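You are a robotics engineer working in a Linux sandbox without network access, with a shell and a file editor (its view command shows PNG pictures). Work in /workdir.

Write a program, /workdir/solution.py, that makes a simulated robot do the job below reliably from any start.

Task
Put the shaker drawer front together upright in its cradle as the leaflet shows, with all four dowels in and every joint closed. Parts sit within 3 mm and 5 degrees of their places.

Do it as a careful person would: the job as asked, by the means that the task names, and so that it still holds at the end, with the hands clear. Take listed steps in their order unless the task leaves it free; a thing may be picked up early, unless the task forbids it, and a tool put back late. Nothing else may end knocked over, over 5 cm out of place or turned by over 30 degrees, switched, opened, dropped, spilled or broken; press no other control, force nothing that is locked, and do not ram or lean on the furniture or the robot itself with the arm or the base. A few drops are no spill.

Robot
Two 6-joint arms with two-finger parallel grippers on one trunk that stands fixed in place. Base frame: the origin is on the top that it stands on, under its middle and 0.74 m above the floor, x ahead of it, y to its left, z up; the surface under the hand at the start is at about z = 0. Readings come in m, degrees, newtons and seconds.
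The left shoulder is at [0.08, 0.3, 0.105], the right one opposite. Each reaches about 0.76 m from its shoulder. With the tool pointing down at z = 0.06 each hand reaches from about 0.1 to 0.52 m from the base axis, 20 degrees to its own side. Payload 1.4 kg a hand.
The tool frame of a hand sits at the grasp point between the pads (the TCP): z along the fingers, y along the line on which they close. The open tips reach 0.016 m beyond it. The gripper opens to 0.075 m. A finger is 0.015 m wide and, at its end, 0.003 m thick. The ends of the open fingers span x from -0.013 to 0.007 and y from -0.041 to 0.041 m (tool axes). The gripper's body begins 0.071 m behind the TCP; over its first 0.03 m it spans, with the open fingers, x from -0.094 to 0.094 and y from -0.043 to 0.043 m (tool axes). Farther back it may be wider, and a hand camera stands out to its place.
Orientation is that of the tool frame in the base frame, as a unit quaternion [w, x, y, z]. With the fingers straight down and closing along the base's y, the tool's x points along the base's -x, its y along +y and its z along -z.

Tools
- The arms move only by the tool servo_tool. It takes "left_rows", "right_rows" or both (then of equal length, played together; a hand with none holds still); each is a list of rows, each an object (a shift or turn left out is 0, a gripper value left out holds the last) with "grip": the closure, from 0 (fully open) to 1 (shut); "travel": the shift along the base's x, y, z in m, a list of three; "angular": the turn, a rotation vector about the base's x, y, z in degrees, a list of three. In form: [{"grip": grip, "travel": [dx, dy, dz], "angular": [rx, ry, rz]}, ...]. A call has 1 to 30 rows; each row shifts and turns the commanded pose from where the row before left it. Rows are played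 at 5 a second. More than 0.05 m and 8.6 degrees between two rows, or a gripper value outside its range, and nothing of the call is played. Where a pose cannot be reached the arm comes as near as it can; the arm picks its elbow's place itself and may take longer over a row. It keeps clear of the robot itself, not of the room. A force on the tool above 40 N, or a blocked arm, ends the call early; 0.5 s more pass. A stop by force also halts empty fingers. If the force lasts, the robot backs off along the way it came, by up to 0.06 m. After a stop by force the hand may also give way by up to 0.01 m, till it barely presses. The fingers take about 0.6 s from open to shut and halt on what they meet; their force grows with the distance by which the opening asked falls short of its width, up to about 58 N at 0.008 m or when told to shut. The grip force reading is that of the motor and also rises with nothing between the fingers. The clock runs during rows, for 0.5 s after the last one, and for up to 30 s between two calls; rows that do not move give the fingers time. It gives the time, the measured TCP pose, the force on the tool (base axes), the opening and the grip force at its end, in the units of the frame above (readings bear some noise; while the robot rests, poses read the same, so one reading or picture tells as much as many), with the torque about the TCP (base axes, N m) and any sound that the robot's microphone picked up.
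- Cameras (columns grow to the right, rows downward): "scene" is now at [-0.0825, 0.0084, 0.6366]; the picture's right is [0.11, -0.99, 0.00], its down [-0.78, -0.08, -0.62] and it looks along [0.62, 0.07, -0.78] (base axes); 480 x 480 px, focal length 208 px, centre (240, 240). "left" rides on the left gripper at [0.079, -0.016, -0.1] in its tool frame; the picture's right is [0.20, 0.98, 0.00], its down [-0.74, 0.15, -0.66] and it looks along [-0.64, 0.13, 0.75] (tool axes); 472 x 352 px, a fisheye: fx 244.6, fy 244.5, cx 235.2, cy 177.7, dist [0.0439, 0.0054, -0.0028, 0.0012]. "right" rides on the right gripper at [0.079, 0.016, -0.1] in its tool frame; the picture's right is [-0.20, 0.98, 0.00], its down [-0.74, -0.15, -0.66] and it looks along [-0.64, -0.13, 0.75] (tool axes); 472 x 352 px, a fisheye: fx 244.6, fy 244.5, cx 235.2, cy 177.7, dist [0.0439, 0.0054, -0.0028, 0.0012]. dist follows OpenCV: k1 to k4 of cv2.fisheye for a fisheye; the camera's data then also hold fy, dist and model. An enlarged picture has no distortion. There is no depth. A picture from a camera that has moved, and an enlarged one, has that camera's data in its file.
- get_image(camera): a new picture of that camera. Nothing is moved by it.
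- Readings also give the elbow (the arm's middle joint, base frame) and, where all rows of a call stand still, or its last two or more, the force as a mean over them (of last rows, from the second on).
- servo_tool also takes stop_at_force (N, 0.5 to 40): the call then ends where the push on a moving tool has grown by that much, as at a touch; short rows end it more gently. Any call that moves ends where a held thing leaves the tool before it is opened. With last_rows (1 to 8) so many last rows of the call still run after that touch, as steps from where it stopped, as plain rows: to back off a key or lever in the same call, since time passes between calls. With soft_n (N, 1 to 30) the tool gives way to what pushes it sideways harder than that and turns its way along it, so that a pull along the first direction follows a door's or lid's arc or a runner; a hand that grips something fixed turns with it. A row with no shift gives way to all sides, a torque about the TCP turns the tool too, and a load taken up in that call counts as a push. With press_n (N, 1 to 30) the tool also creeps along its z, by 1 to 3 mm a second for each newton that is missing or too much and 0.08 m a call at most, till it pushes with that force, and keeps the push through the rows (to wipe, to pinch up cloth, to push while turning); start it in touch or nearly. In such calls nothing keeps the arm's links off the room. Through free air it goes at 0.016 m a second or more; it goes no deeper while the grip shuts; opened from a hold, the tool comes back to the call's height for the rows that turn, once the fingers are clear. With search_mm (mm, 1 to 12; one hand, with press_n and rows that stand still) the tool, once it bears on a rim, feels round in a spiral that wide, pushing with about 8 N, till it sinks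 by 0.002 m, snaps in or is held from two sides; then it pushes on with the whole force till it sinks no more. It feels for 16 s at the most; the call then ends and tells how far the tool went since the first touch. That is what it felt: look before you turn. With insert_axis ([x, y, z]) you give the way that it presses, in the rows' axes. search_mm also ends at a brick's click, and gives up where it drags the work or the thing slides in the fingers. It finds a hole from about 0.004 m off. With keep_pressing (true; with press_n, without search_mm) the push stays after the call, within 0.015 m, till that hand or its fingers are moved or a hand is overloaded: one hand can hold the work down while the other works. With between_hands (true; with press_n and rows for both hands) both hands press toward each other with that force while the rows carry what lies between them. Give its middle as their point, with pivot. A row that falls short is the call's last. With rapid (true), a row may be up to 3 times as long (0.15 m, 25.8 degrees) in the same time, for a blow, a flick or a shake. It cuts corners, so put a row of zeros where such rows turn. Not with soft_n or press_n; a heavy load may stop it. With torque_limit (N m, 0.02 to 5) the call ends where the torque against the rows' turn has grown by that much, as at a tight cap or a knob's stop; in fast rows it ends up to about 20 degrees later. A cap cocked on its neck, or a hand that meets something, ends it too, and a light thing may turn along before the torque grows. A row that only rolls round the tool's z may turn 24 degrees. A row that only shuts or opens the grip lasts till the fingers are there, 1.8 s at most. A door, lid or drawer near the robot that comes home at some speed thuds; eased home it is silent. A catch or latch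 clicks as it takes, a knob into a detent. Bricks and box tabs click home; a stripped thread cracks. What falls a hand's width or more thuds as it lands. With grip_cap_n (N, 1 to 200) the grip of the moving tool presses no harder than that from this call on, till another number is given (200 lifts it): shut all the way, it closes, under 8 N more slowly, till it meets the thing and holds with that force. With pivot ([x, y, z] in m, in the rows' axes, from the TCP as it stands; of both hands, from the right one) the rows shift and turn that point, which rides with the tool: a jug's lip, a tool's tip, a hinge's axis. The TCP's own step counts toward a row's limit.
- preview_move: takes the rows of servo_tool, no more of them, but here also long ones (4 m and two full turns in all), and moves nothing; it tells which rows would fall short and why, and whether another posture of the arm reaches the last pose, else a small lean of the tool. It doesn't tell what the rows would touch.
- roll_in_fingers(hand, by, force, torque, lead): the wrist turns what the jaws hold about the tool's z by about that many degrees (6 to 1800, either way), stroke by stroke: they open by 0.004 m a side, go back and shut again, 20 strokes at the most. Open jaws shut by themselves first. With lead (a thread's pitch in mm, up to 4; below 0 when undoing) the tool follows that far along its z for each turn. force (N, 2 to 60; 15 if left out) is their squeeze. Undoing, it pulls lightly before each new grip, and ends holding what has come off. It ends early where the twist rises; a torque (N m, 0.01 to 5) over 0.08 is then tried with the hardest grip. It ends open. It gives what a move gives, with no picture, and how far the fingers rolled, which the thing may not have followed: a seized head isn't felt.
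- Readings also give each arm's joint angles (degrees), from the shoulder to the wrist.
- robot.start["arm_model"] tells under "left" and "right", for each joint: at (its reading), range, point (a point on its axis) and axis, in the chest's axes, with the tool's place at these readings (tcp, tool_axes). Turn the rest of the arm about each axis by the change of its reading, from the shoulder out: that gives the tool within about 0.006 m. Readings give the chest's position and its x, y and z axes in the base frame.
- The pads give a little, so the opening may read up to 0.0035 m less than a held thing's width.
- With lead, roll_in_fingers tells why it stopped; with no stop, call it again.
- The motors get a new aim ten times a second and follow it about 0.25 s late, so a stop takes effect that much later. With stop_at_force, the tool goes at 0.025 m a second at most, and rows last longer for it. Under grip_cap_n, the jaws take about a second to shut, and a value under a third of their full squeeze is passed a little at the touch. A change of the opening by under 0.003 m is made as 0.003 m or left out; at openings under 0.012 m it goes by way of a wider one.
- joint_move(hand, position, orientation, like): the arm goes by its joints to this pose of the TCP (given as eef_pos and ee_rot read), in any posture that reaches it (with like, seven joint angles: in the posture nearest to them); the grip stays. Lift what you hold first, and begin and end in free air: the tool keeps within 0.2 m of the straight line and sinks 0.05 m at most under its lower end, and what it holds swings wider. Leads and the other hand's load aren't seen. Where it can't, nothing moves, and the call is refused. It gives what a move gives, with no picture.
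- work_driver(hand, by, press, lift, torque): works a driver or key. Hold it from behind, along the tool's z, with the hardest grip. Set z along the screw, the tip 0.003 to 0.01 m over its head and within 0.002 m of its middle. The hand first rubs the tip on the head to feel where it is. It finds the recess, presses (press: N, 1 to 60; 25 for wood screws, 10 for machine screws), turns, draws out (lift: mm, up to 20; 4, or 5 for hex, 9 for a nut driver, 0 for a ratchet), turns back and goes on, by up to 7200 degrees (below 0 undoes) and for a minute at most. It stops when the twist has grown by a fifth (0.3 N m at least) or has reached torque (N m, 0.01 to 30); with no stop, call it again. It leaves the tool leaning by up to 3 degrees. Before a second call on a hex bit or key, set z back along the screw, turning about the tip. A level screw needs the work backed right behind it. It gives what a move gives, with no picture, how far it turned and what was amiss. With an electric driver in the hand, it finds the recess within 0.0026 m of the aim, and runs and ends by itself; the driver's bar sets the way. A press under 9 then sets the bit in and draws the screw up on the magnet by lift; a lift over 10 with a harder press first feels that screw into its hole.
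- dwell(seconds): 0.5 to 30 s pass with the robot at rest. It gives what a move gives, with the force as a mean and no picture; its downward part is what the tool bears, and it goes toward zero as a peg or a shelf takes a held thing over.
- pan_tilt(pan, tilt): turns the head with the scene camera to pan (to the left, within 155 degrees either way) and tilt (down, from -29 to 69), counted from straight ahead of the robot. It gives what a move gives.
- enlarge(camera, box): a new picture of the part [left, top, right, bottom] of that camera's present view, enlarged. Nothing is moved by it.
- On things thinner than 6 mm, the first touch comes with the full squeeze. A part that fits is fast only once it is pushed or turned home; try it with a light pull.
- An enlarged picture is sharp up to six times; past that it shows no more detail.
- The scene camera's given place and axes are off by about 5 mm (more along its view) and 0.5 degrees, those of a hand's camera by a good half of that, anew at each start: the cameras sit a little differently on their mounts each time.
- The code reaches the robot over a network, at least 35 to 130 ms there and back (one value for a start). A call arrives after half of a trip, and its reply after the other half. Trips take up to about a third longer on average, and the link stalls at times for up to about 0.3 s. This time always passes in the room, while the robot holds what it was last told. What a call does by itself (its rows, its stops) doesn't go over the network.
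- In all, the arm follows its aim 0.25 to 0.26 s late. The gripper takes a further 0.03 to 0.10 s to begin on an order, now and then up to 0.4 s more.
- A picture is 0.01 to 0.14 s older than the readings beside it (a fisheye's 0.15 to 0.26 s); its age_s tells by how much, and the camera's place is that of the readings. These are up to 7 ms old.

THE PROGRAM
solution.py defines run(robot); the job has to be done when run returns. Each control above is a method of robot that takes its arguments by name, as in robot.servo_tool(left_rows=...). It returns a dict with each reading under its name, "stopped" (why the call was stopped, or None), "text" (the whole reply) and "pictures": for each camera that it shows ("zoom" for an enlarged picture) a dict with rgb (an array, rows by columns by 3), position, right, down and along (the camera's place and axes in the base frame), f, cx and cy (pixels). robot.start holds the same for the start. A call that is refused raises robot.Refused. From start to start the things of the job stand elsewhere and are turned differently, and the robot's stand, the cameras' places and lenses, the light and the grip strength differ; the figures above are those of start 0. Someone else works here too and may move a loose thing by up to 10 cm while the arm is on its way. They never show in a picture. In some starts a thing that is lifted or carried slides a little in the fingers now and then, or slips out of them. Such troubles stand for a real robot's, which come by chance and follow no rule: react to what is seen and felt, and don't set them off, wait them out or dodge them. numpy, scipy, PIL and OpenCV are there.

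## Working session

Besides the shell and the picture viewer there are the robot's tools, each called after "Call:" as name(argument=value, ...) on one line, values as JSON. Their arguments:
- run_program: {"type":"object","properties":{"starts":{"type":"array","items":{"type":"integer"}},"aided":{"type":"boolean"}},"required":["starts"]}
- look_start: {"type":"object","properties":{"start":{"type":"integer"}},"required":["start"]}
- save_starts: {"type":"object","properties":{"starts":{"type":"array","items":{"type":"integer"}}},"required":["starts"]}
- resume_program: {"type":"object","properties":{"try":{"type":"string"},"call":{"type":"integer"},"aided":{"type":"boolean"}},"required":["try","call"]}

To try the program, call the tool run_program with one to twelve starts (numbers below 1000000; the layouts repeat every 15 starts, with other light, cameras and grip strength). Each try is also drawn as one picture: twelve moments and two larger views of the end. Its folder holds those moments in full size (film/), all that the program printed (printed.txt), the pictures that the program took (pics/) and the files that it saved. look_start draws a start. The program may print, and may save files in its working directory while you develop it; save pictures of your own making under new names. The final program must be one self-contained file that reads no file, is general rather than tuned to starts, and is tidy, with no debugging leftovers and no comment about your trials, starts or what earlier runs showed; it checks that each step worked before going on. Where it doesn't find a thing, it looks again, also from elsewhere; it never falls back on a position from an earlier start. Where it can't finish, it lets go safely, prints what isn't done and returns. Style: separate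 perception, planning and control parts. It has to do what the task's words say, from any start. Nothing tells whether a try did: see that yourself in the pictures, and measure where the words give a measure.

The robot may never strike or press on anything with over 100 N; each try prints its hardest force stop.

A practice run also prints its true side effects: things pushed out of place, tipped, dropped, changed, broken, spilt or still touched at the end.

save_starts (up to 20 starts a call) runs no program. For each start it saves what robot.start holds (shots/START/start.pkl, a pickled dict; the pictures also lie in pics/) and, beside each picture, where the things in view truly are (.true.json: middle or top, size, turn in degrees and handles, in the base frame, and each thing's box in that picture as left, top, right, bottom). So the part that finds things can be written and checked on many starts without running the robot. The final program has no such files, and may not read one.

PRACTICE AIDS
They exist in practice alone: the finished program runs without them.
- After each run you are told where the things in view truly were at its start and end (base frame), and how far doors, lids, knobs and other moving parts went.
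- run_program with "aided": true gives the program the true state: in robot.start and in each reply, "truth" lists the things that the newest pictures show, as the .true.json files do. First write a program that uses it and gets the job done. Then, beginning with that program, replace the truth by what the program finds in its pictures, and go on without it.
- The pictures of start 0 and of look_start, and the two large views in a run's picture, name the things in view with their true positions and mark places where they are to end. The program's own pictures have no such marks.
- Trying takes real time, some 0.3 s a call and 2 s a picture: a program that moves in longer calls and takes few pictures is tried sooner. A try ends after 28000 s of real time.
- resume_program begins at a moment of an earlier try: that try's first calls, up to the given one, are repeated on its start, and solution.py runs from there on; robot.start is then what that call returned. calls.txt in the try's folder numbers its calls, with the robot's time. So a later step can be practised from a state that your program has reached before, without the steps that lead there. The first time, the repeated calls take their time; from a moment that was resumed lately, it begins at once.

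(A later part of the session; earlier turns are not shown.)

```bash
cd /workdir; head -n 105 runs/020_start4/printed.txt | cut -c1-165
```

```text
@467 first upper dowel
== first upper dowel left 1.84 [ 0.   0.  15.5] 140 0.0095
  [471] fit tool 7.0mm 1.16° | pan:0.97/28 dow:0.97/37 rai:0.98/44 dow:0.95/18 dow:0.94/16
  [474] fit tool 2.0mm 0.28° | cra:0.91/10 pan:0.95/18 dow:0.99/127 rai:0.98/42 dow:0.95/87 dow:0.94/16
groove False depth 0.02
shut 0.0081 [-1.1  2.5 -0.1]
  [482] fit tool 2.0mm 0.31° | cra:0.90/9 pan:0.95/18 dow:0.99/78 rai:0.98/42 dow*:0.95/19 dow:0.94/16
@482 picked
as held 1.7667936738861143 detour 5.53189135092516
slid [-2.7 -1.2  2.8 -0.4  0.9 -0.1]
  [486] fit tool 0.8mm 0.62° ?cradle ?stile ?panel | lea:0.68/135 pan:0.70/9 dow:0.91/21 rai:0.93/28 rai:0.50/23 mun:0.59/16 sti:0.91/10 dow*:0.88/41 sti:0.95/20
@486 over
  [490] fit tool 1.3mm 0.25° ?leaflet ?cradle ?rail ?stile ?muntin ?panel | dow:0.86/20 rai:0.96/25 sti:0.27/10 dow*:0.52/89
look [ 10.  -47.4  17.5] h [22.5 22.4] lean [-0.2  0.2 10.5] F [1.8 0.7 1.3]
hop 0 0
steer [ 2.7  0.3 15.5] h [20.6 20.7] lean [ 0.4 -0.2 -0.1] F [-1.9 -0.3 -1.9]
steer [-0.  -0.4  9. ] h [14.1 14.1] lean [-0.1 -0.3  0.1] F [ 1.1 -0.7  0.7]
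steer [-0.2  0.6  7.1] h [12.2 12.2] lean [ 0.1 -0.2  0.1] F [-0.1 -0.5  1.5]
steer [-0.3  0.4  4.4] h [9.5 9.5] lean [ 0.2 -0.2 -0.4] F [-1.1 -0.7 -1.1]
  [498] fit tool 0.9mm 0.36° ?cradle ?rail ?stile ?muntin ?panel | lea:0.68/36 dow:0.89/17 rai:0.95/21 sti:0.50/11 dow*:0.69/110 sti:0.95/18 dow:0.08/12
look [-7.3 -5.8  4.5] h [10.1 10.1] lean [0.1 0.5 1.1] F [-1.1 -0.7 -1.1]
steer [-0.4  0.1  2.4] h [8.1 8. ] lean [ 0.2  0.4 -0.1] F [-2.  -0.8 -1.3]
  [503] fit tool 1.0mm 0.22° ?cradle ?rail ?stile ?muntin ?panel | lea:0.74/37 dow:0.78/17 rai:0.90/20 dow*:0.82/98 sti:0.94/16
look [ 1.  -6.9  2.6] h [8.3 8.2] lean [0.1 0.7 1.4] F [-2.  -0.8 -1.3]
steer [0.4 0.1 2.3] h [7.9 7.9] lean [ 0.1  0.1 -0.1] F [-2.2 -0.6 -0.2]
  [510] fit tool 0.8mm 0.12° ?cradle ?rail ?stile ?muntin ?panel ?dowel | lea:0.74/38 pan:0.83/11 dow:0.82/16 rai:0.91/22 dow*:0.75/62 sti:0.94/16
look [ 1.4  0.8 -2.5] h [8.1 8.1] lean [ 0.2  0.  -0.5] F [-2.2 -0.6 -0.2]
down [ 1.3  0.6 -3.1] h [7.5 7.5] lean [ 0.1 -0.  -0.6] F [ 0.9 -0.1  0.9]
down [ 1.7 -0.  -7.4] h [3.2 3.2] lean [-0.2 -0.2 -0.5] F [ 1.2  0.3 -0.1]
@512 entered
push 13.0 [-12.2 -17.9 -45.7] h [-35.2 -35.6] lean [-7.7  2.7  0.2] F [0.1 0.5 1.7]
  [516] fit tool 3.2mm 0.54° ?leaflet ?cradle ?rail ?stile ?muntin ?panel ?dowel | sti:0.93/14 dow:0.88/16 rai:0.94/17 dow*:0.76/49
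look [-13.4 -18.9 -48.3] h [-37.8 -38.2] lean [-8.1  2.9  0.6] F [0.1 0.5 1.7]
eased [ -1.1  -3.5 -54. ] h [-43.4 -43.4] lean [-1.1  0.  -0.1] F [1.  0.3 0.1]
  [518] ['heard: thud']
  [522] fit tool 1.4mm 0.19° ?cradle ?rail ?stile ?muntin ?panel ?dowel ?dowel | lea:0.77/42 pan:0.86/20 dow:0.82/16 rai:0.91/21 mun:0.07/14 sti:0.94/17
left [  7.9  -8.2 -43.4  -1.1   0.   -4. ]
@522 second upper dowel
== second upper dowel right 0.81 [ 0.   0.  15.5] 150 0.0095
  [526] fit tool 1.9mm 0.33° ?rail ?stile ?muntin ?panel ?dowel ?dowel | cra:0.89/37 pan:0.97/30 dow:0.98/46 rai:0.85/19 sti:0.73/47 dow:0.82/21
  [529] fit tool 0.5mm 0.13° ?rail ?stile ?muntin ?panel ?dowel ?dowel | cra:0.94/34 pan:0.85/19 dow:0.97/132 rai:0.97/28 sti:0.70/26 dow:0.87/84
groove False depth 0.02
shut 0.0081 [0.1 2.  0.8]
  [536] fit tool 0.5mm 0.02° ?rail ?stile ?muntin ?panel ?dowel ?dowel | cra:0.97/33 pan:0.75/11 dow:0.95/81 rai:0.51/38 sti:0.67/26 dow*:0.96/26
@536 picked
as held 1.199134096310619 detour 4.034749617658941
  [540] fit tool 3.6mm 0.31° ?stile ?panel ?dowel ?dowel | lea:0.84/88 cra:0.76/91 pan:0.97/38 rai:0.95/58 mun:0.53/14 sti:0.82/160 pan:0.85/26 dow*:0.96/46
@540 over
  [544] fit tool 0.5mm 0.08° ?stile ?panel ?dowel ?dowel | lea:0.82/92 cra:0.72/103 pan:0.94/35 rai:0.92/11 rai:0.99/75 mun:0.61/17 sti:0.82/157 pan:0.83/23 dow*:0.9
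look [-0.4  1.3 15.3] h [33.4 33.5] lean [-0.4 -0.5  0.2] F [2.4 0.8 1.7]
hop 0 0
steer [ 0.3 -0.6 12.1] h [30.2 30.3] lean [-0.1 -0.3  0.1] F [1.4 0.2 0.7]
steer [-0.   0.5  8.1] h [26.2 26.3] lean [-0.1 -0.3  0.2] F [1.8 0.4 1.7]
steer [-0.1 -0.4  3.1] h [21.2 21.2] lean [ 0.1 -0.2 -0. ] F [2.4 0.7 1.1]
  [552] fit tool 0.2mm 0.16° ?stile ?panel ?dowel ?dowel | lea:0.81/89 cra:0.74/103 pan:0.97/34 rai:0.92/12 rai:0.98/64 mun:0.64/10 sti:0.86/173 pan:0.65/16 dow*:0.8
look [-0.4 -0.4  2.9] h [21.1 21.1] lean [ 0.1 -0.4  0.1] F [2.4 0.7 1.1]
down [-0.2 -0.2 -1.8] h [16.5 16.5] lean [ 0.5 -0.1  0.1] F [1.9 0.5 2.7]
down [-0.3 -0.2 -2. ] h [16.3 16.3] lean [ 0.8  0.1 -0. ] F [2.7 0.2 4.1]
  [557] fit tool 0.4mm 0.17° ?stile ?panel ?dowel ?dowel | lea:0.80/85 cra:0.68/103 pan:0.97/33 rai:0.91/10 rai:0.98/62 sti:0.83/191 pan:0.67/11 dow*:0.85/70
look [-0.4 -0.5 -1.9] h [16.5 16.5] lean [ 0.8 -0.1  0.1] F [2.7 0.2 4.1]
hop 0 1
steer [ 0.3 -0.3  5.7] h [24.1 24.1] lean [-0.  -0.1  0. ] F [-0.1  0.7  1.1]
steer [0.4 0.1 3.5] h [21.9 21.9] lean [-0.  -0.1 -0.1] F [-1.8  0.2 -2.7]
  [567] fit tool 0.6mm 0.04° ?stile ?panel ?dowel ?dowel | lea:0.81/88 cra:0.72/102 pan:0.97/35 rai:0.92/12 rai:0.99/76 mun:0.62/12 sti:0.84/203 pan:0.52/20 dow*:0.8
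look [-0.3 -0.5 -1.9] h [22.1 22.2] lean [-0.  -0.2 -0.1] F [-1.8  0.2 -2.7]
down [-0.5 -0.8 -3.8] h [20.2 20.3] lean [-0.3 -0.3 -0.1] F [0.6 0.3 0.7]
down [-0.1 -0.8 -5.2] h [18.8 18.9] lean [-0.2 -0.3 -0.2] F [1.  0.3 1. ]
@569 entered
push 13.0 [ -1.2  -0.9 -19.6] h [4.5 4.4] lean [ 0.1  0.5 -0.1] F [ 0.9 -0.8 15. ]
  [573] fit tool 1.1mm 0.31° ?stile ?panel ?dowel ?dowel | lea:0.67/47 cra:0.70/108 pan:0.82/27 rai:0.91/10 rai:0.99/69 sti:0.85/180 dow*:0.91/32
look [ -0.3  -0.1 -15.5] h [3.5 3.4] lean [-0.2  0.4 -0.2] F [ 0.9 -0.8 15. ]
push 19.0 [ -0.1  -1.9 -17.5] h [1.4 1.4] lean [-0.5  0.2  0. ] F [-0.3 -1.  17.8]
  [577] fit tool 1.3mm 0.12° ?stile ?panel ?dowel ?dowel | lea:0.64/46 cra:0.74/116 pan:0.85/25 rai:0.91/10 rai:0.99/71 sti:0.83/172 dow*:0.86/27
look [ -0.3  -0.6 -17.8] h [1.1 1.1] lean [-0.4  0.2 -0. ] F [-0.3 -1.  17.8]
push 26.0 [  0.4  -2.  -23.3] h [-4.5 -4.4] lean [-1.2 -0.3  0.5] F [-0.9 -0.8 21.3]
  [581] fit tool 4.6mm 0.98° ?stile ?panel ?dowel ?dowel | lea:0.70/52 cra:0.75/116 pan:0.88/24 rai:0.91/10 rai:0.99/71 sti:0.83/172 dow*:0.84/24
look [ -0.2  -0.6 -18.8] h [0.1 0. ] lean [-0.4  0.1  0.4] F [-0.9 -0.8 21.3]
push 33.0 [ -0.4  -0.7 -19. ] h [-0.2 -0.2] lean [-0.4  0.1  0.7] F [-0.3  0.3 30.6]
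  [585] fit tool 0.9mm 0.10° ?stile ?panel ?dowel ?dowel | lea:0.59/53 cra:0.76/114 pan:0.85/25 rai:0.91/10 rai:0.99/76 mun:0.55/10 sti:0.79/157 dow*:0.81/20
look [  0.3  -1.  -19.8] h [-0.9 -0.9] lean [-0.5 -0.1  0.7] F [-0.3  0.3 30.6]
eased [ -1.5   0.7 -19. ] h [-0.1 -0.1] lean [0.  0.3 0.6] F [ 0.  -0.6  0.1]
  [591] fit tool 1.8mm 0.55° ?stile ?panel ?panel ?dowel ?dowel | lea:0.83/122 cra:0.78/107 pan:0.97/32 rai:0.92/12 rai:0.99/75 sti:0.62/184 dow:0.47/79
left [-0.6  0.2 -0.2  0.7  0.2  0.5]
@591 top rail
== top rail left 0.6 [-20.  -0.  -6.] 30 0.019
  [595] fit tool 8.5mm 1.30° ?stile ?panel ?panel ?dowel ?dowel | cra:0.88/16 pan:0.65/19 dow:0.98/50 rai:0.81/80
  [598] fit tool 2.2mm 0.35° ?stile ?panel ?panel ?dowel ?dowel | cra:0.90/9 pan:0.93/14 dow:0.96/49 rai:0.60/251
groove False depth 0.035
shut 0.0186 [-0.3  2.4 -0.5]
  [606] fit tool 3.0mm 0.60° ?stile ?panel ?panel ?dowel ?dowel | pan:0.91/10 dow:0.97/33 rai*:0.92/37
@606 picked
as held 0.5443372836290603 detour 4.1965743308832035
  [610] fit tool 1.3mm 0.63° ?stile ?panel ?panel ?dowel ?dowel | lea:0.93/13 cra:0.93/201 dow:0.92/24 rai*:0.67/186 rai:0.99/91 mun:0.58/64 sti:0.97/62 dow:0.90/20
@610 over
  [615] fit tool 1.4mm 0.59° ?stile ?panel ?panel ?dowel ?dowel | lea:0.61/27 cra:0.68/118 pan:0.98/51 dow:0.92/24 rai*:0.87/185 rai:0.73/61 sti:0.73/36
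look [ 1.   1.7 12.2  1.   2.9 13. ] h [8.6 9.4] lean [ 0.6  0.1 -0.2] F [ 3.3 -0.4  0.8]
hop 0 0
steer [ 1.1  1.1 10.7  1.1  2.2 14.7] h [ 7.1 11.1] lean [ 1.2  0.7 -0.2] F [ 1.5 -0.6  2.6]
steer [ 1.1  1.8 10.   1.1  0.2 14.2] h [ 6.5 10.5] lean [1.3 0.7 0.3] F [-1.4  1.3  1.4]
steer [ 2.9  3.4  6.9  2.9  2.1 14.2] h [ 3.4 10.5] lean [1.3 1.3 0.2] F [-0.6  1.2 15.4]
  [626] fit tool 2.4mm 0.49° ?stile ?panel ?panel ?dowel ?dowel | lea:0.54/27 cra:0.64/116 pan:0.98/52 dow:0.92/24 rai*:0.84/178 rai:0.62/51 sti:0.75/43
look [ 2.2  3.7  8.2  2.1  3.6 17.6] h [ 4.7 13.8] lean [ 1.6  1.6 -0. ] F [-0.6  1.2 15.4]
steer [2.5 1.9 3.4 2.5 0.8 7.6] h [-0.1  4. ] lean [0.6 0.7 0.2] F [-1.4  1.4 21.3]
  [635] fit tool 6.9mm 1.48° ?stile ?panel ?panel ?dowel ?dowel | lea:0.52/28 cra:0.60/119 pan:0.98/52 dow:0.92/24 rai*:0.85/178 rai:0.57/53 sti:0.80/43
look [ 4.3  4.4  7.7  4.2  3.5 17.2] h [ 4.2 13.5] lean [1.7 1.6 0.1] F [-1.4  1.4 21.3]
```

View /workdir/runs/020_start4/film.png

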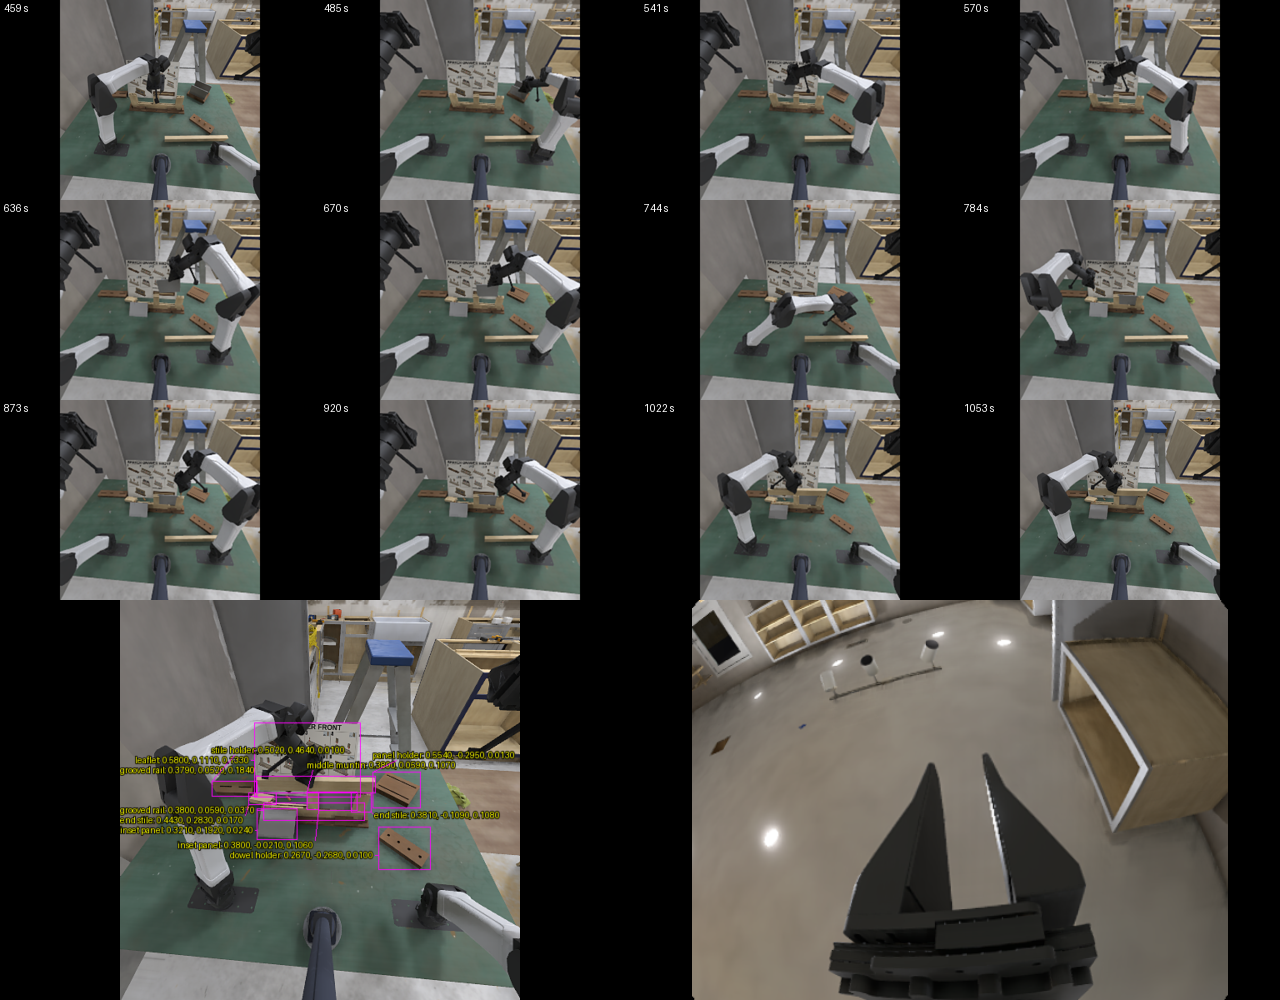

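```bash
cd /workdir && wc -l src/*.py dev/*.py && cat src/a_geometry.py src/d_world.py
```

```text
   334 src/a_geometry.py
   371 src/b_edges.py
   105 src/c_search.py
   276 src/d_world.py
   157 src/e_space.py
   173 src/f2_planner.py
   168 src/f_plans.py
   171 src/g_arms.py
   126 src/h_eyes.py
   329 src/i_job.py
   144 dev/a_geometry_old.py
    16 dev/an.py
   220 dev/c_edges_old.py
    59 dev/cal1.py
    28 dev/cal2.py
    66 dev/cal3.py
    27 dev/cal4.py
    24 dev/data.py
   117 dev/ex.py
    18 dev/exp014.py
    58 dev/feas.py
    31 dev/feas2.py
    21 dev/feas3.py
    34 dev/feas4.py
    28 dev/feas5.py
    29 dev/fing.py
    23 dev/fing2.py
    78 dev/harness.py
     9 dev/inhand.py
    12 dev/lg.py
    20 dev/replay.py
    32 dev/shapes0.py
     9 dev/sol_main.py
     5 dev/sub.py
    24 dev/surveys.py
    11 dev/t.py
    24 dev/t_search.py
    31 dev/t_survey.py
    13 dev/viz.py
  3421 total
"""Assembles a shaker drawer front upright in its cradle.

The file has four parts: geometry (poses, part drawings, arm kinematics), perception (finding and
measuring parts in pictures), planning (grasps and free paths) and control (moves and job steps).
"""
import contextlib
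import copy
import itertools
import math

import cv2
import numpy as np
from scipy import ndimage
from scipy.spatial import ConvexHull, cKDTree
from scipy.spatial.transform import Rotation

MM = 0.001
DEG = math.pi / 180
HANDS = ("left", "right")
UP = np.array([0.0, 0.0, 1.0])


# ======================================================================================
# Geometry: poses
# ======================================================================================

def unit(v):
    return v / np.linalg.norm(v, axis=-1, keepdims=True)


def rotation(vector):
    x, y, z = vector
    angle = math.sqrt(x * x + y * y + z * z)
    if angle < 1e-12:
        return np.eye(3)
    k = np.array([[0, -z, y], [z, 0, -x], [-y, x, 0]]) / angle
    return np.eye(3) + math.sin(angle) * k + (1 - math.cos(angle)) * (k @ k)


def rotation_vector(R):
    return Rotation.from_matrix(R).as_rotvec()


def pose(R=None, p=None):
    T = np.eye(4)
    if R is not None:
        T[:3, :3] = R
    if p is not None:
        T[:3, 3] = p
    return T


def shift(x=0.0, y=0.0, z=0.0):
    return pose(None, (x, y, z))


def turn(x=0.0, y=0.0, z=0.0):
    return pose(rotation((x, y, z)))


def inverse(T):
    return pose(T[:3, :3].T, -T[:3, :3].T @ T[:3, 3])


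def transform(T, points):
    return np.asarray(points) @ T[:3, :3].T + T[:3, 3]


def placed(poses, points):
    """The points as each of several poses carries them."""
    return points @ poses[:, :3, :3].transpose(0, 2, 1) + poses[:, None, :3, 3]


def nudged(T, step):
    """T moved by a (shift, rotation vector) step that is given in its own axes."""
    return T @ pose(rotation(step[3:]), step[:3])


def step_between(A, B):
    """The step for which nudged(A, step) is B."""
    D = inverse(A) @ B
    return np.r_[D[:3, 3], rotation_vector(D[:3, :3])]


def blend(A, B, share):
    return nudged(A, step_between(A, B) * share)


def heading(T):
    return math.atan2(T[1, 0], T[0, 0])


def lean(T):
    """Angle between the z axis of T and the vertical."""
    return math.acos(min(1.0, max(-1.0, T[2, 2])))


def flat_pose(x, y, yaw, z=0.0):
    return shift(x, y, z) @ turn(z=yaw)


# ======================================================================================
# Geometry: solids and the drawings of the parts (drawn in mm, kept in m)
# ======================================================================================

class Solid:
    """A convex piece of one material: its corners, face planes and edges."""

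    def __init__(self, corners, material):
        corners = np.asarray(corners, float)
        hull = ConvexHull(corners)
        _, first, face_of = np.unique(np.round(hull.equations * [1, 1, 1, 100], 4) + 0.0, axis=0,
                                      return_index=True, return_inverse=True)
        self.material = material
        self.corners = corners[hull.vertices]
        self.triangles = corners[hull.simplices]
        self.planes = hull.equations[first]
        ends, normals = [], []
        for i, (triangle, neighbours) in enumerate(zip(hull.simplices, hull.neighbors)):
            for k, j in enumerate(neighbours):
                if j > i and face_of[i] != face_of[j]:
                    ends.append(corners[np.delete(triangle, k)])
                    normals.append([hull.equations[i, :3], hull.equations[j, :3]])
        self.edges = np.array(ends)
        self.edge_normals = np.array(normals)
        self.centre = (self.corners.min(0) + self.corners.max(0)) / 2
        self.half = self.corners.max(0) - self.centre
        self.radius = np.linalg.norm(self.corners - self.centre, axis=1).max()


class Shape:
    """Convex solids, the rims of the holes that are bored in them, and by how much their edges are rounded."""

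    def __init__(self, solids, rims=(), rounding=0.0):
        self.solids, self.rounding = solids, rounding
        self.corners = np.vstack([s.corners for s in solids])
        self.low, self.high = self.corners.min(0), self.corners.max(0)
        self.material = solids[0].material
        self.edges = np.concatenate([s.edges for s in solids] + [r[0] for r in rims])
        self.edge_normals = np.concatenate([s.edge_normals for s in solids] + [r[1] for r in rims])
        self.is_rim = np.arange(len(self.edges)) >= sum(len(s.edges) for s in solids)
        self.is_short = np.linalg.norm(self.edges[:, 0] - self.edges[:, 1], axis=1) < 3 * MM
        self._skins = {}

    def skin(self, spacing):
        """Points all over the surface, about `spacing` apart."""
        if spacing not in self._skins:
            points = [self.corners]
            for a, b, c in np.concatenate([s.triangles for s in self.solids]):
                n = math.ceil(2 * max(np.linalg.norm(v) for v in (b - a, c - a, c - b)) / spacing)
                u, v = np.array([(i, j) for i in range(n + 1) for j in range(n + 1 - i)]).T[..., None] / n
                points.append(a + u * (b - a) + v * (c - a))
            points = np.vstack(points)
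            tree, taken, kept = cKDTree(points), np.zeros(len(points), bool), []
            for i, point in enumerate(points):
                if not taken[i]:
                    kept.append(point)
                    taken[tree.query_ball_point(point, 0.75 * spacing)] = True
            self._skins[spacing] = np.array(kept)
        return self._skins[spacing]


def box_corners(xs, ys, zs):
    return np.array(list(itertools.product(xs, ys, zs)), float) * MM


def box(xs, ys, zs, material):
    return Solid(box_corners(xs, ys, zs), material)


def loft(material, *layers):
    """The convex solid through rectangular layers, each given as (xs, ys, zs)."""
    return Solid(np.vstack([box_corners(*layer) for layer in layers]), material)


def ring(x, y, z, radius, count=20):
    a = np.arange(count) * 2 * math.pi / count
    return np.c_[x + radius * np.cos(a), y + radius * np.sin(a), np.full(count, z)] * MM


def hole_rim(x, z, facing, groove=0.0):
    points = ring(x, 0, z, 5.06, 24)
    edges = np.stack([points, np.roll(points, -1, 0)], 1)
    edges = edges[np.abs(edges.mean(1)[:, 1]) > groove * MM]
    inward = unit(np.array([x, 0, z]) * MM - edges.mean(1))
    return edges, np.stack([np.tile([0, 0, facing], (len(edges), 1)), inward], 1)


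def tenon(x0, x1, end):
    return loft("wood", ((x0, x1), (-2.9, 2.9), (end * 45, end * 52)),
                ((x0 + 0.9, x1 - 0.9), (-2.0, 2.0), (end * 53,)))


SIDES = (-1, 1)
CRADLE_FLOOR = 11.8


def draw_cradle():
    solids = [box((-215, 215), (-40, 40), (0, CRADLE_FLOOR), "brown")]
    for e in SIDES:
        solids += [loft("brown", ((e * 85, e * 155), (f * 9.9, f * 27.8), (CRADLE_FLOOR, 29.6)),
                        ((e * 85, e * 155), (f * 12.9, f * 27.8), (33.6,))) for f in SIDES]
        solids.append(loft("brown", ((e * 190.8, e * 208.8), (-25, 25), (CRADLE_FLOOR, 29.6)),
                           ((e * 193.8, e * 208.8), (-25, 25), (33.6,))))
    return Shape(solids)


def draw_rail():
    lips = [box((-190, 190), (f * 3.3, f * 9.5), (16, 25), "wood") for f in SIDES]
    return Shape([box((-190, 190), (-9.5, 9.5), (-25, 16), "wood")] + lips,
                 [hole_rim(e * 165, 25, 1, groove=3.6) for e in SIDES])


def draw_stile():
    lips = [box((16, 25), (f * 3.3, f * 9.5), (-45, 45), "wood") for f in SIDES]
    tenons = [tenon(x0, x1, e) for e in SIDES for x0, x1 in ((-25, -7.5), (7.5, 15.5))]
    return Shape([box((-25, 16), (-9.5, 9.5), (-45, 45), "wood")] + lips + tenons,
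                 [hole_rim(0, e * 45, e) for e in SIDES])


def draw_muntin():
    lips = [box((e * 11, e * 20), (f * 3.3, f * 9.5), (-45, 45), "wood") for e in SIDES for f in SIDES]
    return Shape([box((-11, 11), (-9.5, 9.5), (-45, 45), "wood")] + lips + [tenon(-10.3, 10.3, e) for e in SIDES])


def draw_finger(side):
    """One finger, with its pad on y = 0."""
    knee = [(3.2, 0, -16), (3.2, 7.1, -16), (-30, 0, -16), (-28, 6, -16)]
    tip = [(3.2, 0, 10.5), (2.8, 2.6, 10.8), (-8, 0, 10.5), (-8, 2.6, 10.8)]
    root = [(4.5, 2.5, -52), (5, 22.5, -52), (-58, 2, -52), (-58, 22.5, -52)]
    return Shape([Solid(np.array(corners) * [1, side, 1] * MM, "robot") for corners in (tip + knee, knee + root)]
                 + [loft("robot", ((-62, 5), (side * 2.5, side * 22.5), (-52,)),
                         ((-92, 8), (side * 4, side * 24), (-60, -75)))])


CRADLE, RAIL, STILE, MUNTIN = draw_cradle(), draw_rail(), draw_stile(), draw_muntin()
PANEL = Shape([box((-68.3, 68.3), (-2.9, 2.9), (-53, 53), "panel")], rounding=0.8 * MM)
DOWEL = Shape([Solid(np.vstack([ring(0, 0, e * z, r) for e in SIDES for z, r in ((16.95, 4.76), (19.05, 3.3))]),
                     "dowel")])
STILE_HOLDER = Shape([box((-125, 125), (-35, 35), (0, 19), "brown")])
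PANEL_HOLDER = Shape([box((-80, 80), (-65, 65), (0, 25), "brown")])
DOWEL_HOLDER = Shape([box((-80, 80), (-30, 30), (0, 19), "brown")])
LEAFLET = Shape([box((-210, 210), (-1, 1), (-151, 151), "paper")])
FINGERS = {side: draw_finger(side) for side in SIDES}
PALM = Shape([box((-94, 14), (-46, 46), (-95, -71), "robot"), box((-76, -12), (-32, 32), (-200, -95), "robot")])


# ======================================================================================
# Geometry: the kinematics of an arm
# ======================================================================================

def about(axis, angles):
    """Rotation matrices about the x (0), y (1) or z (2) axis for an array of angles."""
    R = np.zeros(np.shape(angles) + (3, 3))
    i, j = (axis + 1) % 3, (axis + 2) % 3
    R[..., axis, axis] = 1
    R[..., i, i] = R[..., j, j] = np.cos(angles)
    R[..., j, i] = np.sin(angles)
    R[..., i, j] = -R[..., j, i]
    return R


class Chain:
    """Closed-form kinematics. The joints are swing, shoulder, elbow, wrist pitch, wrist yaw and roll."""

    def __init__(self, model, chest):
        points, at = np.array(model["point"]) + chest, np.radians(model["at"])
        roll_axis = unit(np.array(model["axis"][6]))
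        wrist = points[6] + roll_axis * ((points[5] - points[6]) @ roll_axis)
        forearm = points[4] - points[3]
        self.base = np.r_[points[0][:2], points[1][2]]
        self.shoulder_offset = np.linalg.norm(points[1] - self.base)
        self.lengths = np.linalg.norm([points[3] - points[1], forearm, wrist - points[4]], axis=1)
        self.elbow_kink = at[1] + at[3] - math.acos(unit(forearm)[2])
        self.tool = np.array(model["tool_axes"]) @ (np.array(model["tcp"]) + chest - wrist) * [1, 0, 1]
        limits = np.radians(model["range"])[[0, 1, 3, 4, 5, 6]]
        limits[0] = np.array([-1, 1]) * np.abs(limits[0]).min()
        limits[4] -= limits[4].mean()
        self.low, self.high = limits.T

    def joints_at(self, q):
        """Places of the shoulder, the elbow and the two wrist joints."""
        pitch = np.stack([q[..., 1], q[..., 1] + q[..., 2] - self.elbow_kink, q[..., 1:4].sum(-1)], -1)
        start = np.zeros(q.shape[:-1] + (1,))
        out = np.concatenate([start, self.lengths * np.sin(pitch)], -1).cumsum(-1) + self.shoulder_offset
        up = np.concatenate([start, self.lengths * np.cos(pitch)], -1).cumsum(-1)
        return self.base + np.stack([out * np.cos(q[..., :1]), out * np.sin(q[..., :1]), up], -1)

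    def forward(self, q):
        R = about(2, q[..., 0]) @ about(1, q[..., 1:4].sum(-1)) @ about(0, -q[..., 4]) @ about(2, q[..., 5])
        T = np.zeros(q.shape[:-1] + (4, 4))
        T[..., :3, :3], T[..., :3, 3], T[..., 3, 3] = R, self.joints_at(q)[..., 3, :] + R @ self.tool, 1
        return T

    def solve(self, T):
        """Joint angles for tool poses; their margin is negative where a pose is out of reach."""
        R = T[..., :3, :3]
        wrist = T[..., :3, 3] - R @ self.tool - self.base
        swing = np.arctan2(wrist[..., 1], wrist[..., 0])
        local = about(2, -swing) @ R
        pitch = np.arctan2(local[..., 0, 2], local[..., 2, 2]) % (2 * math.pi)
        yaw = np.arcsin(np.clip(local[..., 1, 2], -1, 1))
        roll = np.arctan2(local[..., 1, 0], local[..., 1, 1])
        upper, fore, link = self.lengths
        out = np.hypot(wrist[..., 0], wrist[..., 1]) - self.shoulder_offset - link * np.sin(pitch)
        up = wrist[..., 2] - link * np.cos(pitch)
        cosine = (out ** 2 + up ** 2 - upper ** 2 - fore ** 2) / (2 * upper * fore)
        bend = np.arccos(np.clip(cosine, -1, 1))
        shoulder = np.arctan2(out, up) - np.arctan2(fore * np.sin(bend), upper + fore * np.cos(bend))
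        elbow = bend + self.elbow_kink
        return np.stack([swing, shoulder, elbow, pitch - shoulder - elbow, yaw, roll], -1)

    def jacobian(self, q):
        """Steps of the tool, in its own axes, per radian of each joint."""
        T = self.forward(q)
        return np.array([step_between(T, moved) for moved in self.forward(q + 1e-5 * np.eye(6))]).T / 1e-5

    def weight_torques(self, q):
        """About how hard the arm's own weight turns each joint, in N m."""
        postures = q + 1e-4 * np.vstack([np.zeros(6), np.eye(6)])
        gripper = self.forward(postures)[:, 2] @ [-0.035, 0.0, -0.1, 1.0]
        energy = self.joints_at(postures)[..., 2] @ [0.0, 10.0, 8.0, 4.0] + 7.0 * gripper
        return (energy[0] - energy[1:]) / 1e-4

    def force_torques(self, q, force, point=(0.0, 0.0, 0.0)):
        """How hard a force, in the world's axes, on a point of the tool turns each joint, in N m."""
        work = (self.forward(q + 1e-4 * np.vstack([np.zeros(6), np.eye(6)]))[:, :3] @ np.r_[point, 1.0]) @ force
        return (work[1:] - work[0]) / 1e-4

    def margin(self, q):
        """Angle left to the nearest joint limit or to a stretched or locked posture."""
        room = np.minimum(q - self.low, self.high - q).min(-1)
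        room = np.minimum(room, (q[..., 2] - self.elbow_kink - 12 * DEG) / 2)
        return np.minimum(room, 80 * DEG - np.abs(q[..., 4]))
from c_search import *
# ======================================================================================
# Perception: what is known of where everything is
# ======================================================================================

HALF_X, HALF_Y, HALF_Z = turn(x=math.pi), turn(y=math.pi), turn(z=math.pi)
LEANING = shift(z=0.132) @ turn(x=-30 * DEG)
CONTENTS = {STILE_HOLDER: [("stile", STILE, shift(-0.085, 0, 0.064)), ("muntin", MUNTIN, shift(0, 0, 0.064)),
                           ("stile", STILE, shift(0.085, 0, 0.064) @ HALF_Z)],
            PANEL_HOLDER: [("panel", PANEL, shift(0, e * 0.042, 0.0604)) for e in SIDES],
            DOWEL_HOLDER: [("dowel", DOWEL, shift(x * MM, 0, 0.025)) for x in (-60, -20, 20, 60)]}
LOOK_ALIKES = {RAIL: (HALF_X,), STILE: (HALF_Z,)}  # turns that move nothing but the groove
WELL_SEEN = 0.5  # share of an outline that is found where a thing is truly there


class Unfinished(Exception):
    """The job cannot go on."""


class Placement(Frame):
    """A frame with the belief of how it stands on a base frame or, without one, in the world.

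    `slack` is the uncertainty that comes on top from one look to the next, and `doubt` is how far the
    frame may be off when the pictures speak against the belief. Both are given in the frame's own axes."""

    def __init__(self, relative, covariance, slack, base=None, doubt=np.zeros((6, 6))):
        self.relative, self.covariance, self.slack, self.base, self.doubt = relative, covariance, slack, base, doubt
        self.predict()

    def ride(self):
        self.T = self.relative if self.base is None else self.base.T @ self.relative

    def predict(self):
        if self.base is not None:
            self.base.predict()
        self.ride()
        return self.T

    def tie(self):
        return Tie(self, self.covariance + self.slack, self.base, self.relative)

    def learn(self, fit):
        self.relative = self.T if self.base is None else inverse(self.base.T) @ self.T
        self.covariance = fit.covariance(self, self.base)

    def move_to(self, relative):
        self.relative, self.covariance = relative, self.covariance + 0.1 * self.doubt
        self.ride()

    def redefine(self, change):
        """Puts the frame at `change` in its former axes, as for a turn that leaves a part looking the same."""
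        self.relative = self.relative @ change
        self.covariance, self.slack, self.doubt = seen_from(change, self.covariance, self.slack, self.doubt)
        self.ride()


def seen_from(T, *covariances):
    """Covariances of a frame, put into the axes of a frame that rides on it at T."""
    return [carried(T) @ covariance @ carried(T).T for covariance in covariances]


class ToolPlacement(Placement):
    """Where a tool truly is for given joint readings: a Kalman filter over the errors of the arm.

    Its state is an offset and a give under load for each joint, a shift of the arm's foot, and a
    further error of each joint that changes as the arm moves."""

    STEADY = np.r_[np.array([1.2, 1.2, 1.2, 2, 2, 2]) * DEG, np.array([0, 0.15, 0.2, 0.8, 0.8, 0.8]) * DEG,
                   np.array([7, 7, 3]) * MM]
    USUAL_GIVE = 0.07 * DEG  # of shoulder and elbow, for each N m
    WANDER = np.array([0.25, 0.25, 0.3, 0.5, 0.5, 0.5]) * DEG

    def __init__(self, chain, q):
        self.nominal, self.chain, self.q, self.base = chain, copy.copy(chain), q, None
        self.state, self.errors = np.zeros(21), np.diag(np.r_[self.STEADY, self.WANDER] ** 2)
        self.state[7:9], self.push = self.USUAL_GIVE, 0.0
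        self.predict()

    def _mixing(self, q):
        load = self.chain.weight_torques(q) + self.chain.force_torques(q, self.push * UP)
        return np.hstack([np.eye(6), np.diag(load), np.zeros((6, 3)), np.eye(6)])

    def joint_errors(self, q):
        return self._mixing(q) @ self.state

    def pose_at(self, q):
        return self.chain.forward(q + self.joint_errors(q))

    def readings_for(self, posture):
        """The joint readings at which the arm truly has this posture."""
        return posture - self.joint_errors(posture - self.joint_errors(posture))

    def moved_to(self, q):
        kept = np.r_[np.ones(15), np.full(6, math.exp(-np.linalg.norm(q - self.q) / (60 * DEG)))]
        self.state, self.q = self.state * kept, q
        self.errors = self.errors * np.outer(kept, kept) + np.diag(np.r_[self.STEADY, self.WANDER] ** 2 * (1 - kept ** 2))
        self.loosen(0.15)

    def loosen(self, share):
        """Allows for a change in the arm that its readings do not show, as from a load or a push."""
        now = np.diag(self.errors)[15:]
        self.errors[15:, 15:] += np.diag((share * self.WANDER) ** 2 * np.maximum(1 - now / (2 * self.WANDER) ** 2, 0))

    def predict(self):
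        self.T = self.pose_at(self.q)
        return self.T

    def _slope(self):
        H = self.chain.jacobian(self.q + self.joint_errors(self.q)) @ self._mixing(self.q)
        H[:3, 12:15] = self.T[:3, :3].T
        return H

    def tie(self):
        H = self._slope()
        return Tie(self, H @ self.errors @ H.T + spread(0.05, 0.02), None, self.pose_at(self.q))

    def learn(self, fit):
        H = self._slope()
        expected = H @ self.errors @ H.T + spread(0.05, 0.02)
        gain = self.errors @ H.T @ np.linalg.inv(expected)
        for _ in range(2):
            self.state = self.state + gain @ step_between(self.pose_at(self.q), self.T)
            self.chain.base = self.nominal.base + self.state[12:15]
        self.errors = self.errors - gain @ (expected - fit.covariance(self)) @ gain.T
        off = self.joint_errors(self.q)
        self.chain.low, self.chain.high = self.nominal.low + np.maximum(off, 0), self.nominal.high + np.minimum(off, 0)


class Thing(Body):
    """A body of the job. `support` is the thing or arm that it rests in, or None for the table."""

    def __init__(self, name, shape):
        super().__init__(name, shape, None)
        self.support, self.slot, self.home, self.is_doubted = None, None, None, False

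    def stand(self, T, shifts=10.0, turns=5.0):
        covariance, slack, doubt = seen_from(pose(T[:3, :3]), spread((shifts, shifts, 0.2), (0.2, 0.2, turns)),
                                             spread((0.2, 0.2, 0), (0, 0, 0.05)), spread((8, 8, 0), (0, 0, 4)))
        self.frame, self.support, self.home = Placement(T, covariance, slack, None, doubt), None, T

    def rest_in(self, holder, relative, shifts=(0.7, 0.5, 0.3), turns=(1.5, 1.0, 1.0)):
        self.frame = Placement(relative, spread(shifts, turns), spread(0.1, 0.15), holder.frame, spread((2, 2, 5), 2.5))
        self.support = holder

    def ride_on(self, arm):
        """The fingers centre a part and square it up. It can still slide along their pads and turn between them."""
        relative = inverse(arm.T) @ self.T
        closing = relative[1, :3]
        squared = closing * [1, 1, 0] if self.shape is DOWEL else closing * (np.abs(closing) == np.abs(closing).max())
        relative = pose(rotation(np.cross(relative[:3, :3] @ unit(squared), [0, 1, 0]))) @ relative
        relative[1, 3] = 0.0
        covariance, slack, doubt = seen_from(relative, spread((1.2, 0.3, 1.2), (0.5, 2, 0.5)),
                                             spread((0.2, 0.04, 0.2), (0.08, 0.3, 0.08)),
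                                             spread((7, 0.1, 8), (0.2, 6, 0.2)))
        self.frame, self.support = Placement(relative, covariance, slack, arm.tool, doubt), arm


class World:
    """The things of the job."""

    def __init__(self):
        self.leaflet, self.cradle = Thing("leaflet", LEAFLET), Thing("cradle", CRADLE)
        self.holders = [Thing(name, shape) for name, shape in (
            ("stile holder", STILE_HOLDER), ("panel holder", PANEL_HOLDER), ("dowel holder", DOWEL_HOLDER))]
        self.parts = [Thing("rail", RAIL) for _ in range(2)]
        for holder in self.holders:
            for name, shape, _ in CONTENTS[holder.shape]:
                self.parts.append(Thing(name, shape))
                self.parts[-1].support = holder
        self.table, self.table_top = None, None

    def set_table(self, bounds):
        self.table = bounds
        self.table_top = Body("table", Shape([box(*bounds.T / MM, (-20, 0), "table")]), Frame(np.eye(4)))

    def things(self):
        """The things whose place is known, each with its pose brought up to date."""
        known = [t for t in [self.leaflet, self.cradle] + self.holders + self.parts if t.frame is not None]
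        for thing in known:
            thing.frame.predict()
        return known

    def contents(self, holder):
        return [part for part in self.parts if part.support is holder]


class Sighting:
    """Brings the beliefs into line with pictures that were all taken while nothing moved."""

    def __init__(self, world, robot_bodies, pictures):
        self.things, self.pictures, self.last = world.things(), list(pictures), None
        self.scene = self.things + robot_bodies + [world.table_top]
        for picture in self.pictures:
            picture.frame.predict()

    def fit(self, bodies, reaches):
        views = [(picture, [body for body in bodies if shows(picture, body)]) for picture in self.pictures]
        frames = [picture.frame for picture in self.pictures] + [body.frame for _, shown in views for body in shown]
        for frame in frames:
            if frame.base is not None and frame.base not in frames:
                frames.append(frame.base)
        self.last = Fit(views, self.scene, [frame.tie() for frame in dict.fromkeys(frames)]).run(reaches)
        for thing in self.things:
            if thing.frame not in frames:
                thing.frame.ride()

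    def doubtful(self):
        """The things that the pictures should show clearly, and do not show where the last fit has them."""
        supports = [(thing, *self.last.support(thing)) for thing in self.things]
        return [thing for thing, share, count in supports if count >= 12 and share < WELL_SEEN]

    def try_poses(self, thing, poses, looseness, margin, reaches=(6, 3, 2)):
        """Moves the thing to the best of these poses, each refined by a fit, if the pictures bear that one
        out better by `margin` than the pose that the thing is believed to have. Tells whether they did."""
        frame, results = thing.frame, []
        frame.ride()
        for T, extra in [(frame.T, 0.0)] + [(T, looseness) for T in poses]:
            frame.T = T
            tie = Tie(frame, frame.covariance + frame.slack + extra, frame.base)
            fit = Fit([(picture, [thing]) for picture in self.pictures], self.scene, [tie]).run(reaches)
            results.append((fit.evidence(), tie.actual()))
        evidence, relative = max(results[1:], key=lambda result: result[0])
        is_better = evidence > results[0][0] + margin + 0.05 * abs(evidence)
        if is_better:
            frame.relative, frame.covariance = relative, frame.covariance + looseness
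        frame.ride()
        return is_better

    def search_near(self, thing):
        """Looks for a thing all around its believed pose, in ever closer samples. Tells whether it had moved."""
        frame, random = thing.frame, np.random.default_rng(0)
        frame.ride()
        outlines = [o for o in (Outline(picture, thing, self.scene, 10.0) for picture in self.pictures) if len(o.points)]
        if not outlines:
            return False
        steps = np.zeros((1, 6))
        for scale, count in ((1.0, 1500), (0.3, 600), (0.1, 300)):
            offsets = scale * random.multivariate_normal(np.zeros(6), frame.doubt, count)
            steps = np.vstack([steps, steps[random.integers(len(steps), size=count)] + offsets])
            poses = np.tile(np.eye(4), (len(steps), 1, 1))
            poses[:, :3, :3], poses[:, :3, 3] = Rotation.from_rotvec(steps[:, 3:]).as_matrix(), steps[:, :3]
            oddness = (steps @ np.linalg.pinv(frame.doubt) * steps).sum(1)
            best = np.argsort(0.5 * oddness - sum(outline.merits(frame.T @ poses) for outline in outlines))[:12]
            steps, poses = steps[best], frame.T @ poses[best]
        return self.try_poses(thing, poses[::5], 0.1 * frame.doubt, 8)

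    def settle(self, extra_bodies=()):
        """Searches for the things that do not fit, leaves out those that still do not, and learns from the rest."""
        bodies = self.things + list(extra_bodies)
        suspects = self.doubtful()
        if suspects:
            self.fit([body for body in bodies if body not in suspects], (4, 2))
            for thing in suspects:
                if self.search_near(thing):
                    for other in self.things:
                        if other.support is thing:
                            other.frame.ride()
            self.fit(bodies, (4, 3, 2))
            suspects = self.doubtful()
        for thing in self.things:
            if self.last.support(thing)[1] >= 12:
                thing.is_doubted = thing in suspects
        if suspects:
            self.fit([body for body in bodies if body not in suspects], (3, 2))
        self.accept()

    def accept(self):
        for frame in self.last.frames:
            frame.learn(self.last)


def shows(picture, body):
    """Whether a body lies in a picture, at least in part, and large enough to be measured."""
    local = transform(inverse(picture.frame.T) @ body.T, body.shape.skin(0.03))
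    pixels = picture.pixels(local[local[:, 2] > 0.02])
    return picture.contains(pixels).sum() > 0 and np.ptp(pixels, axis=0).max() > 14
```

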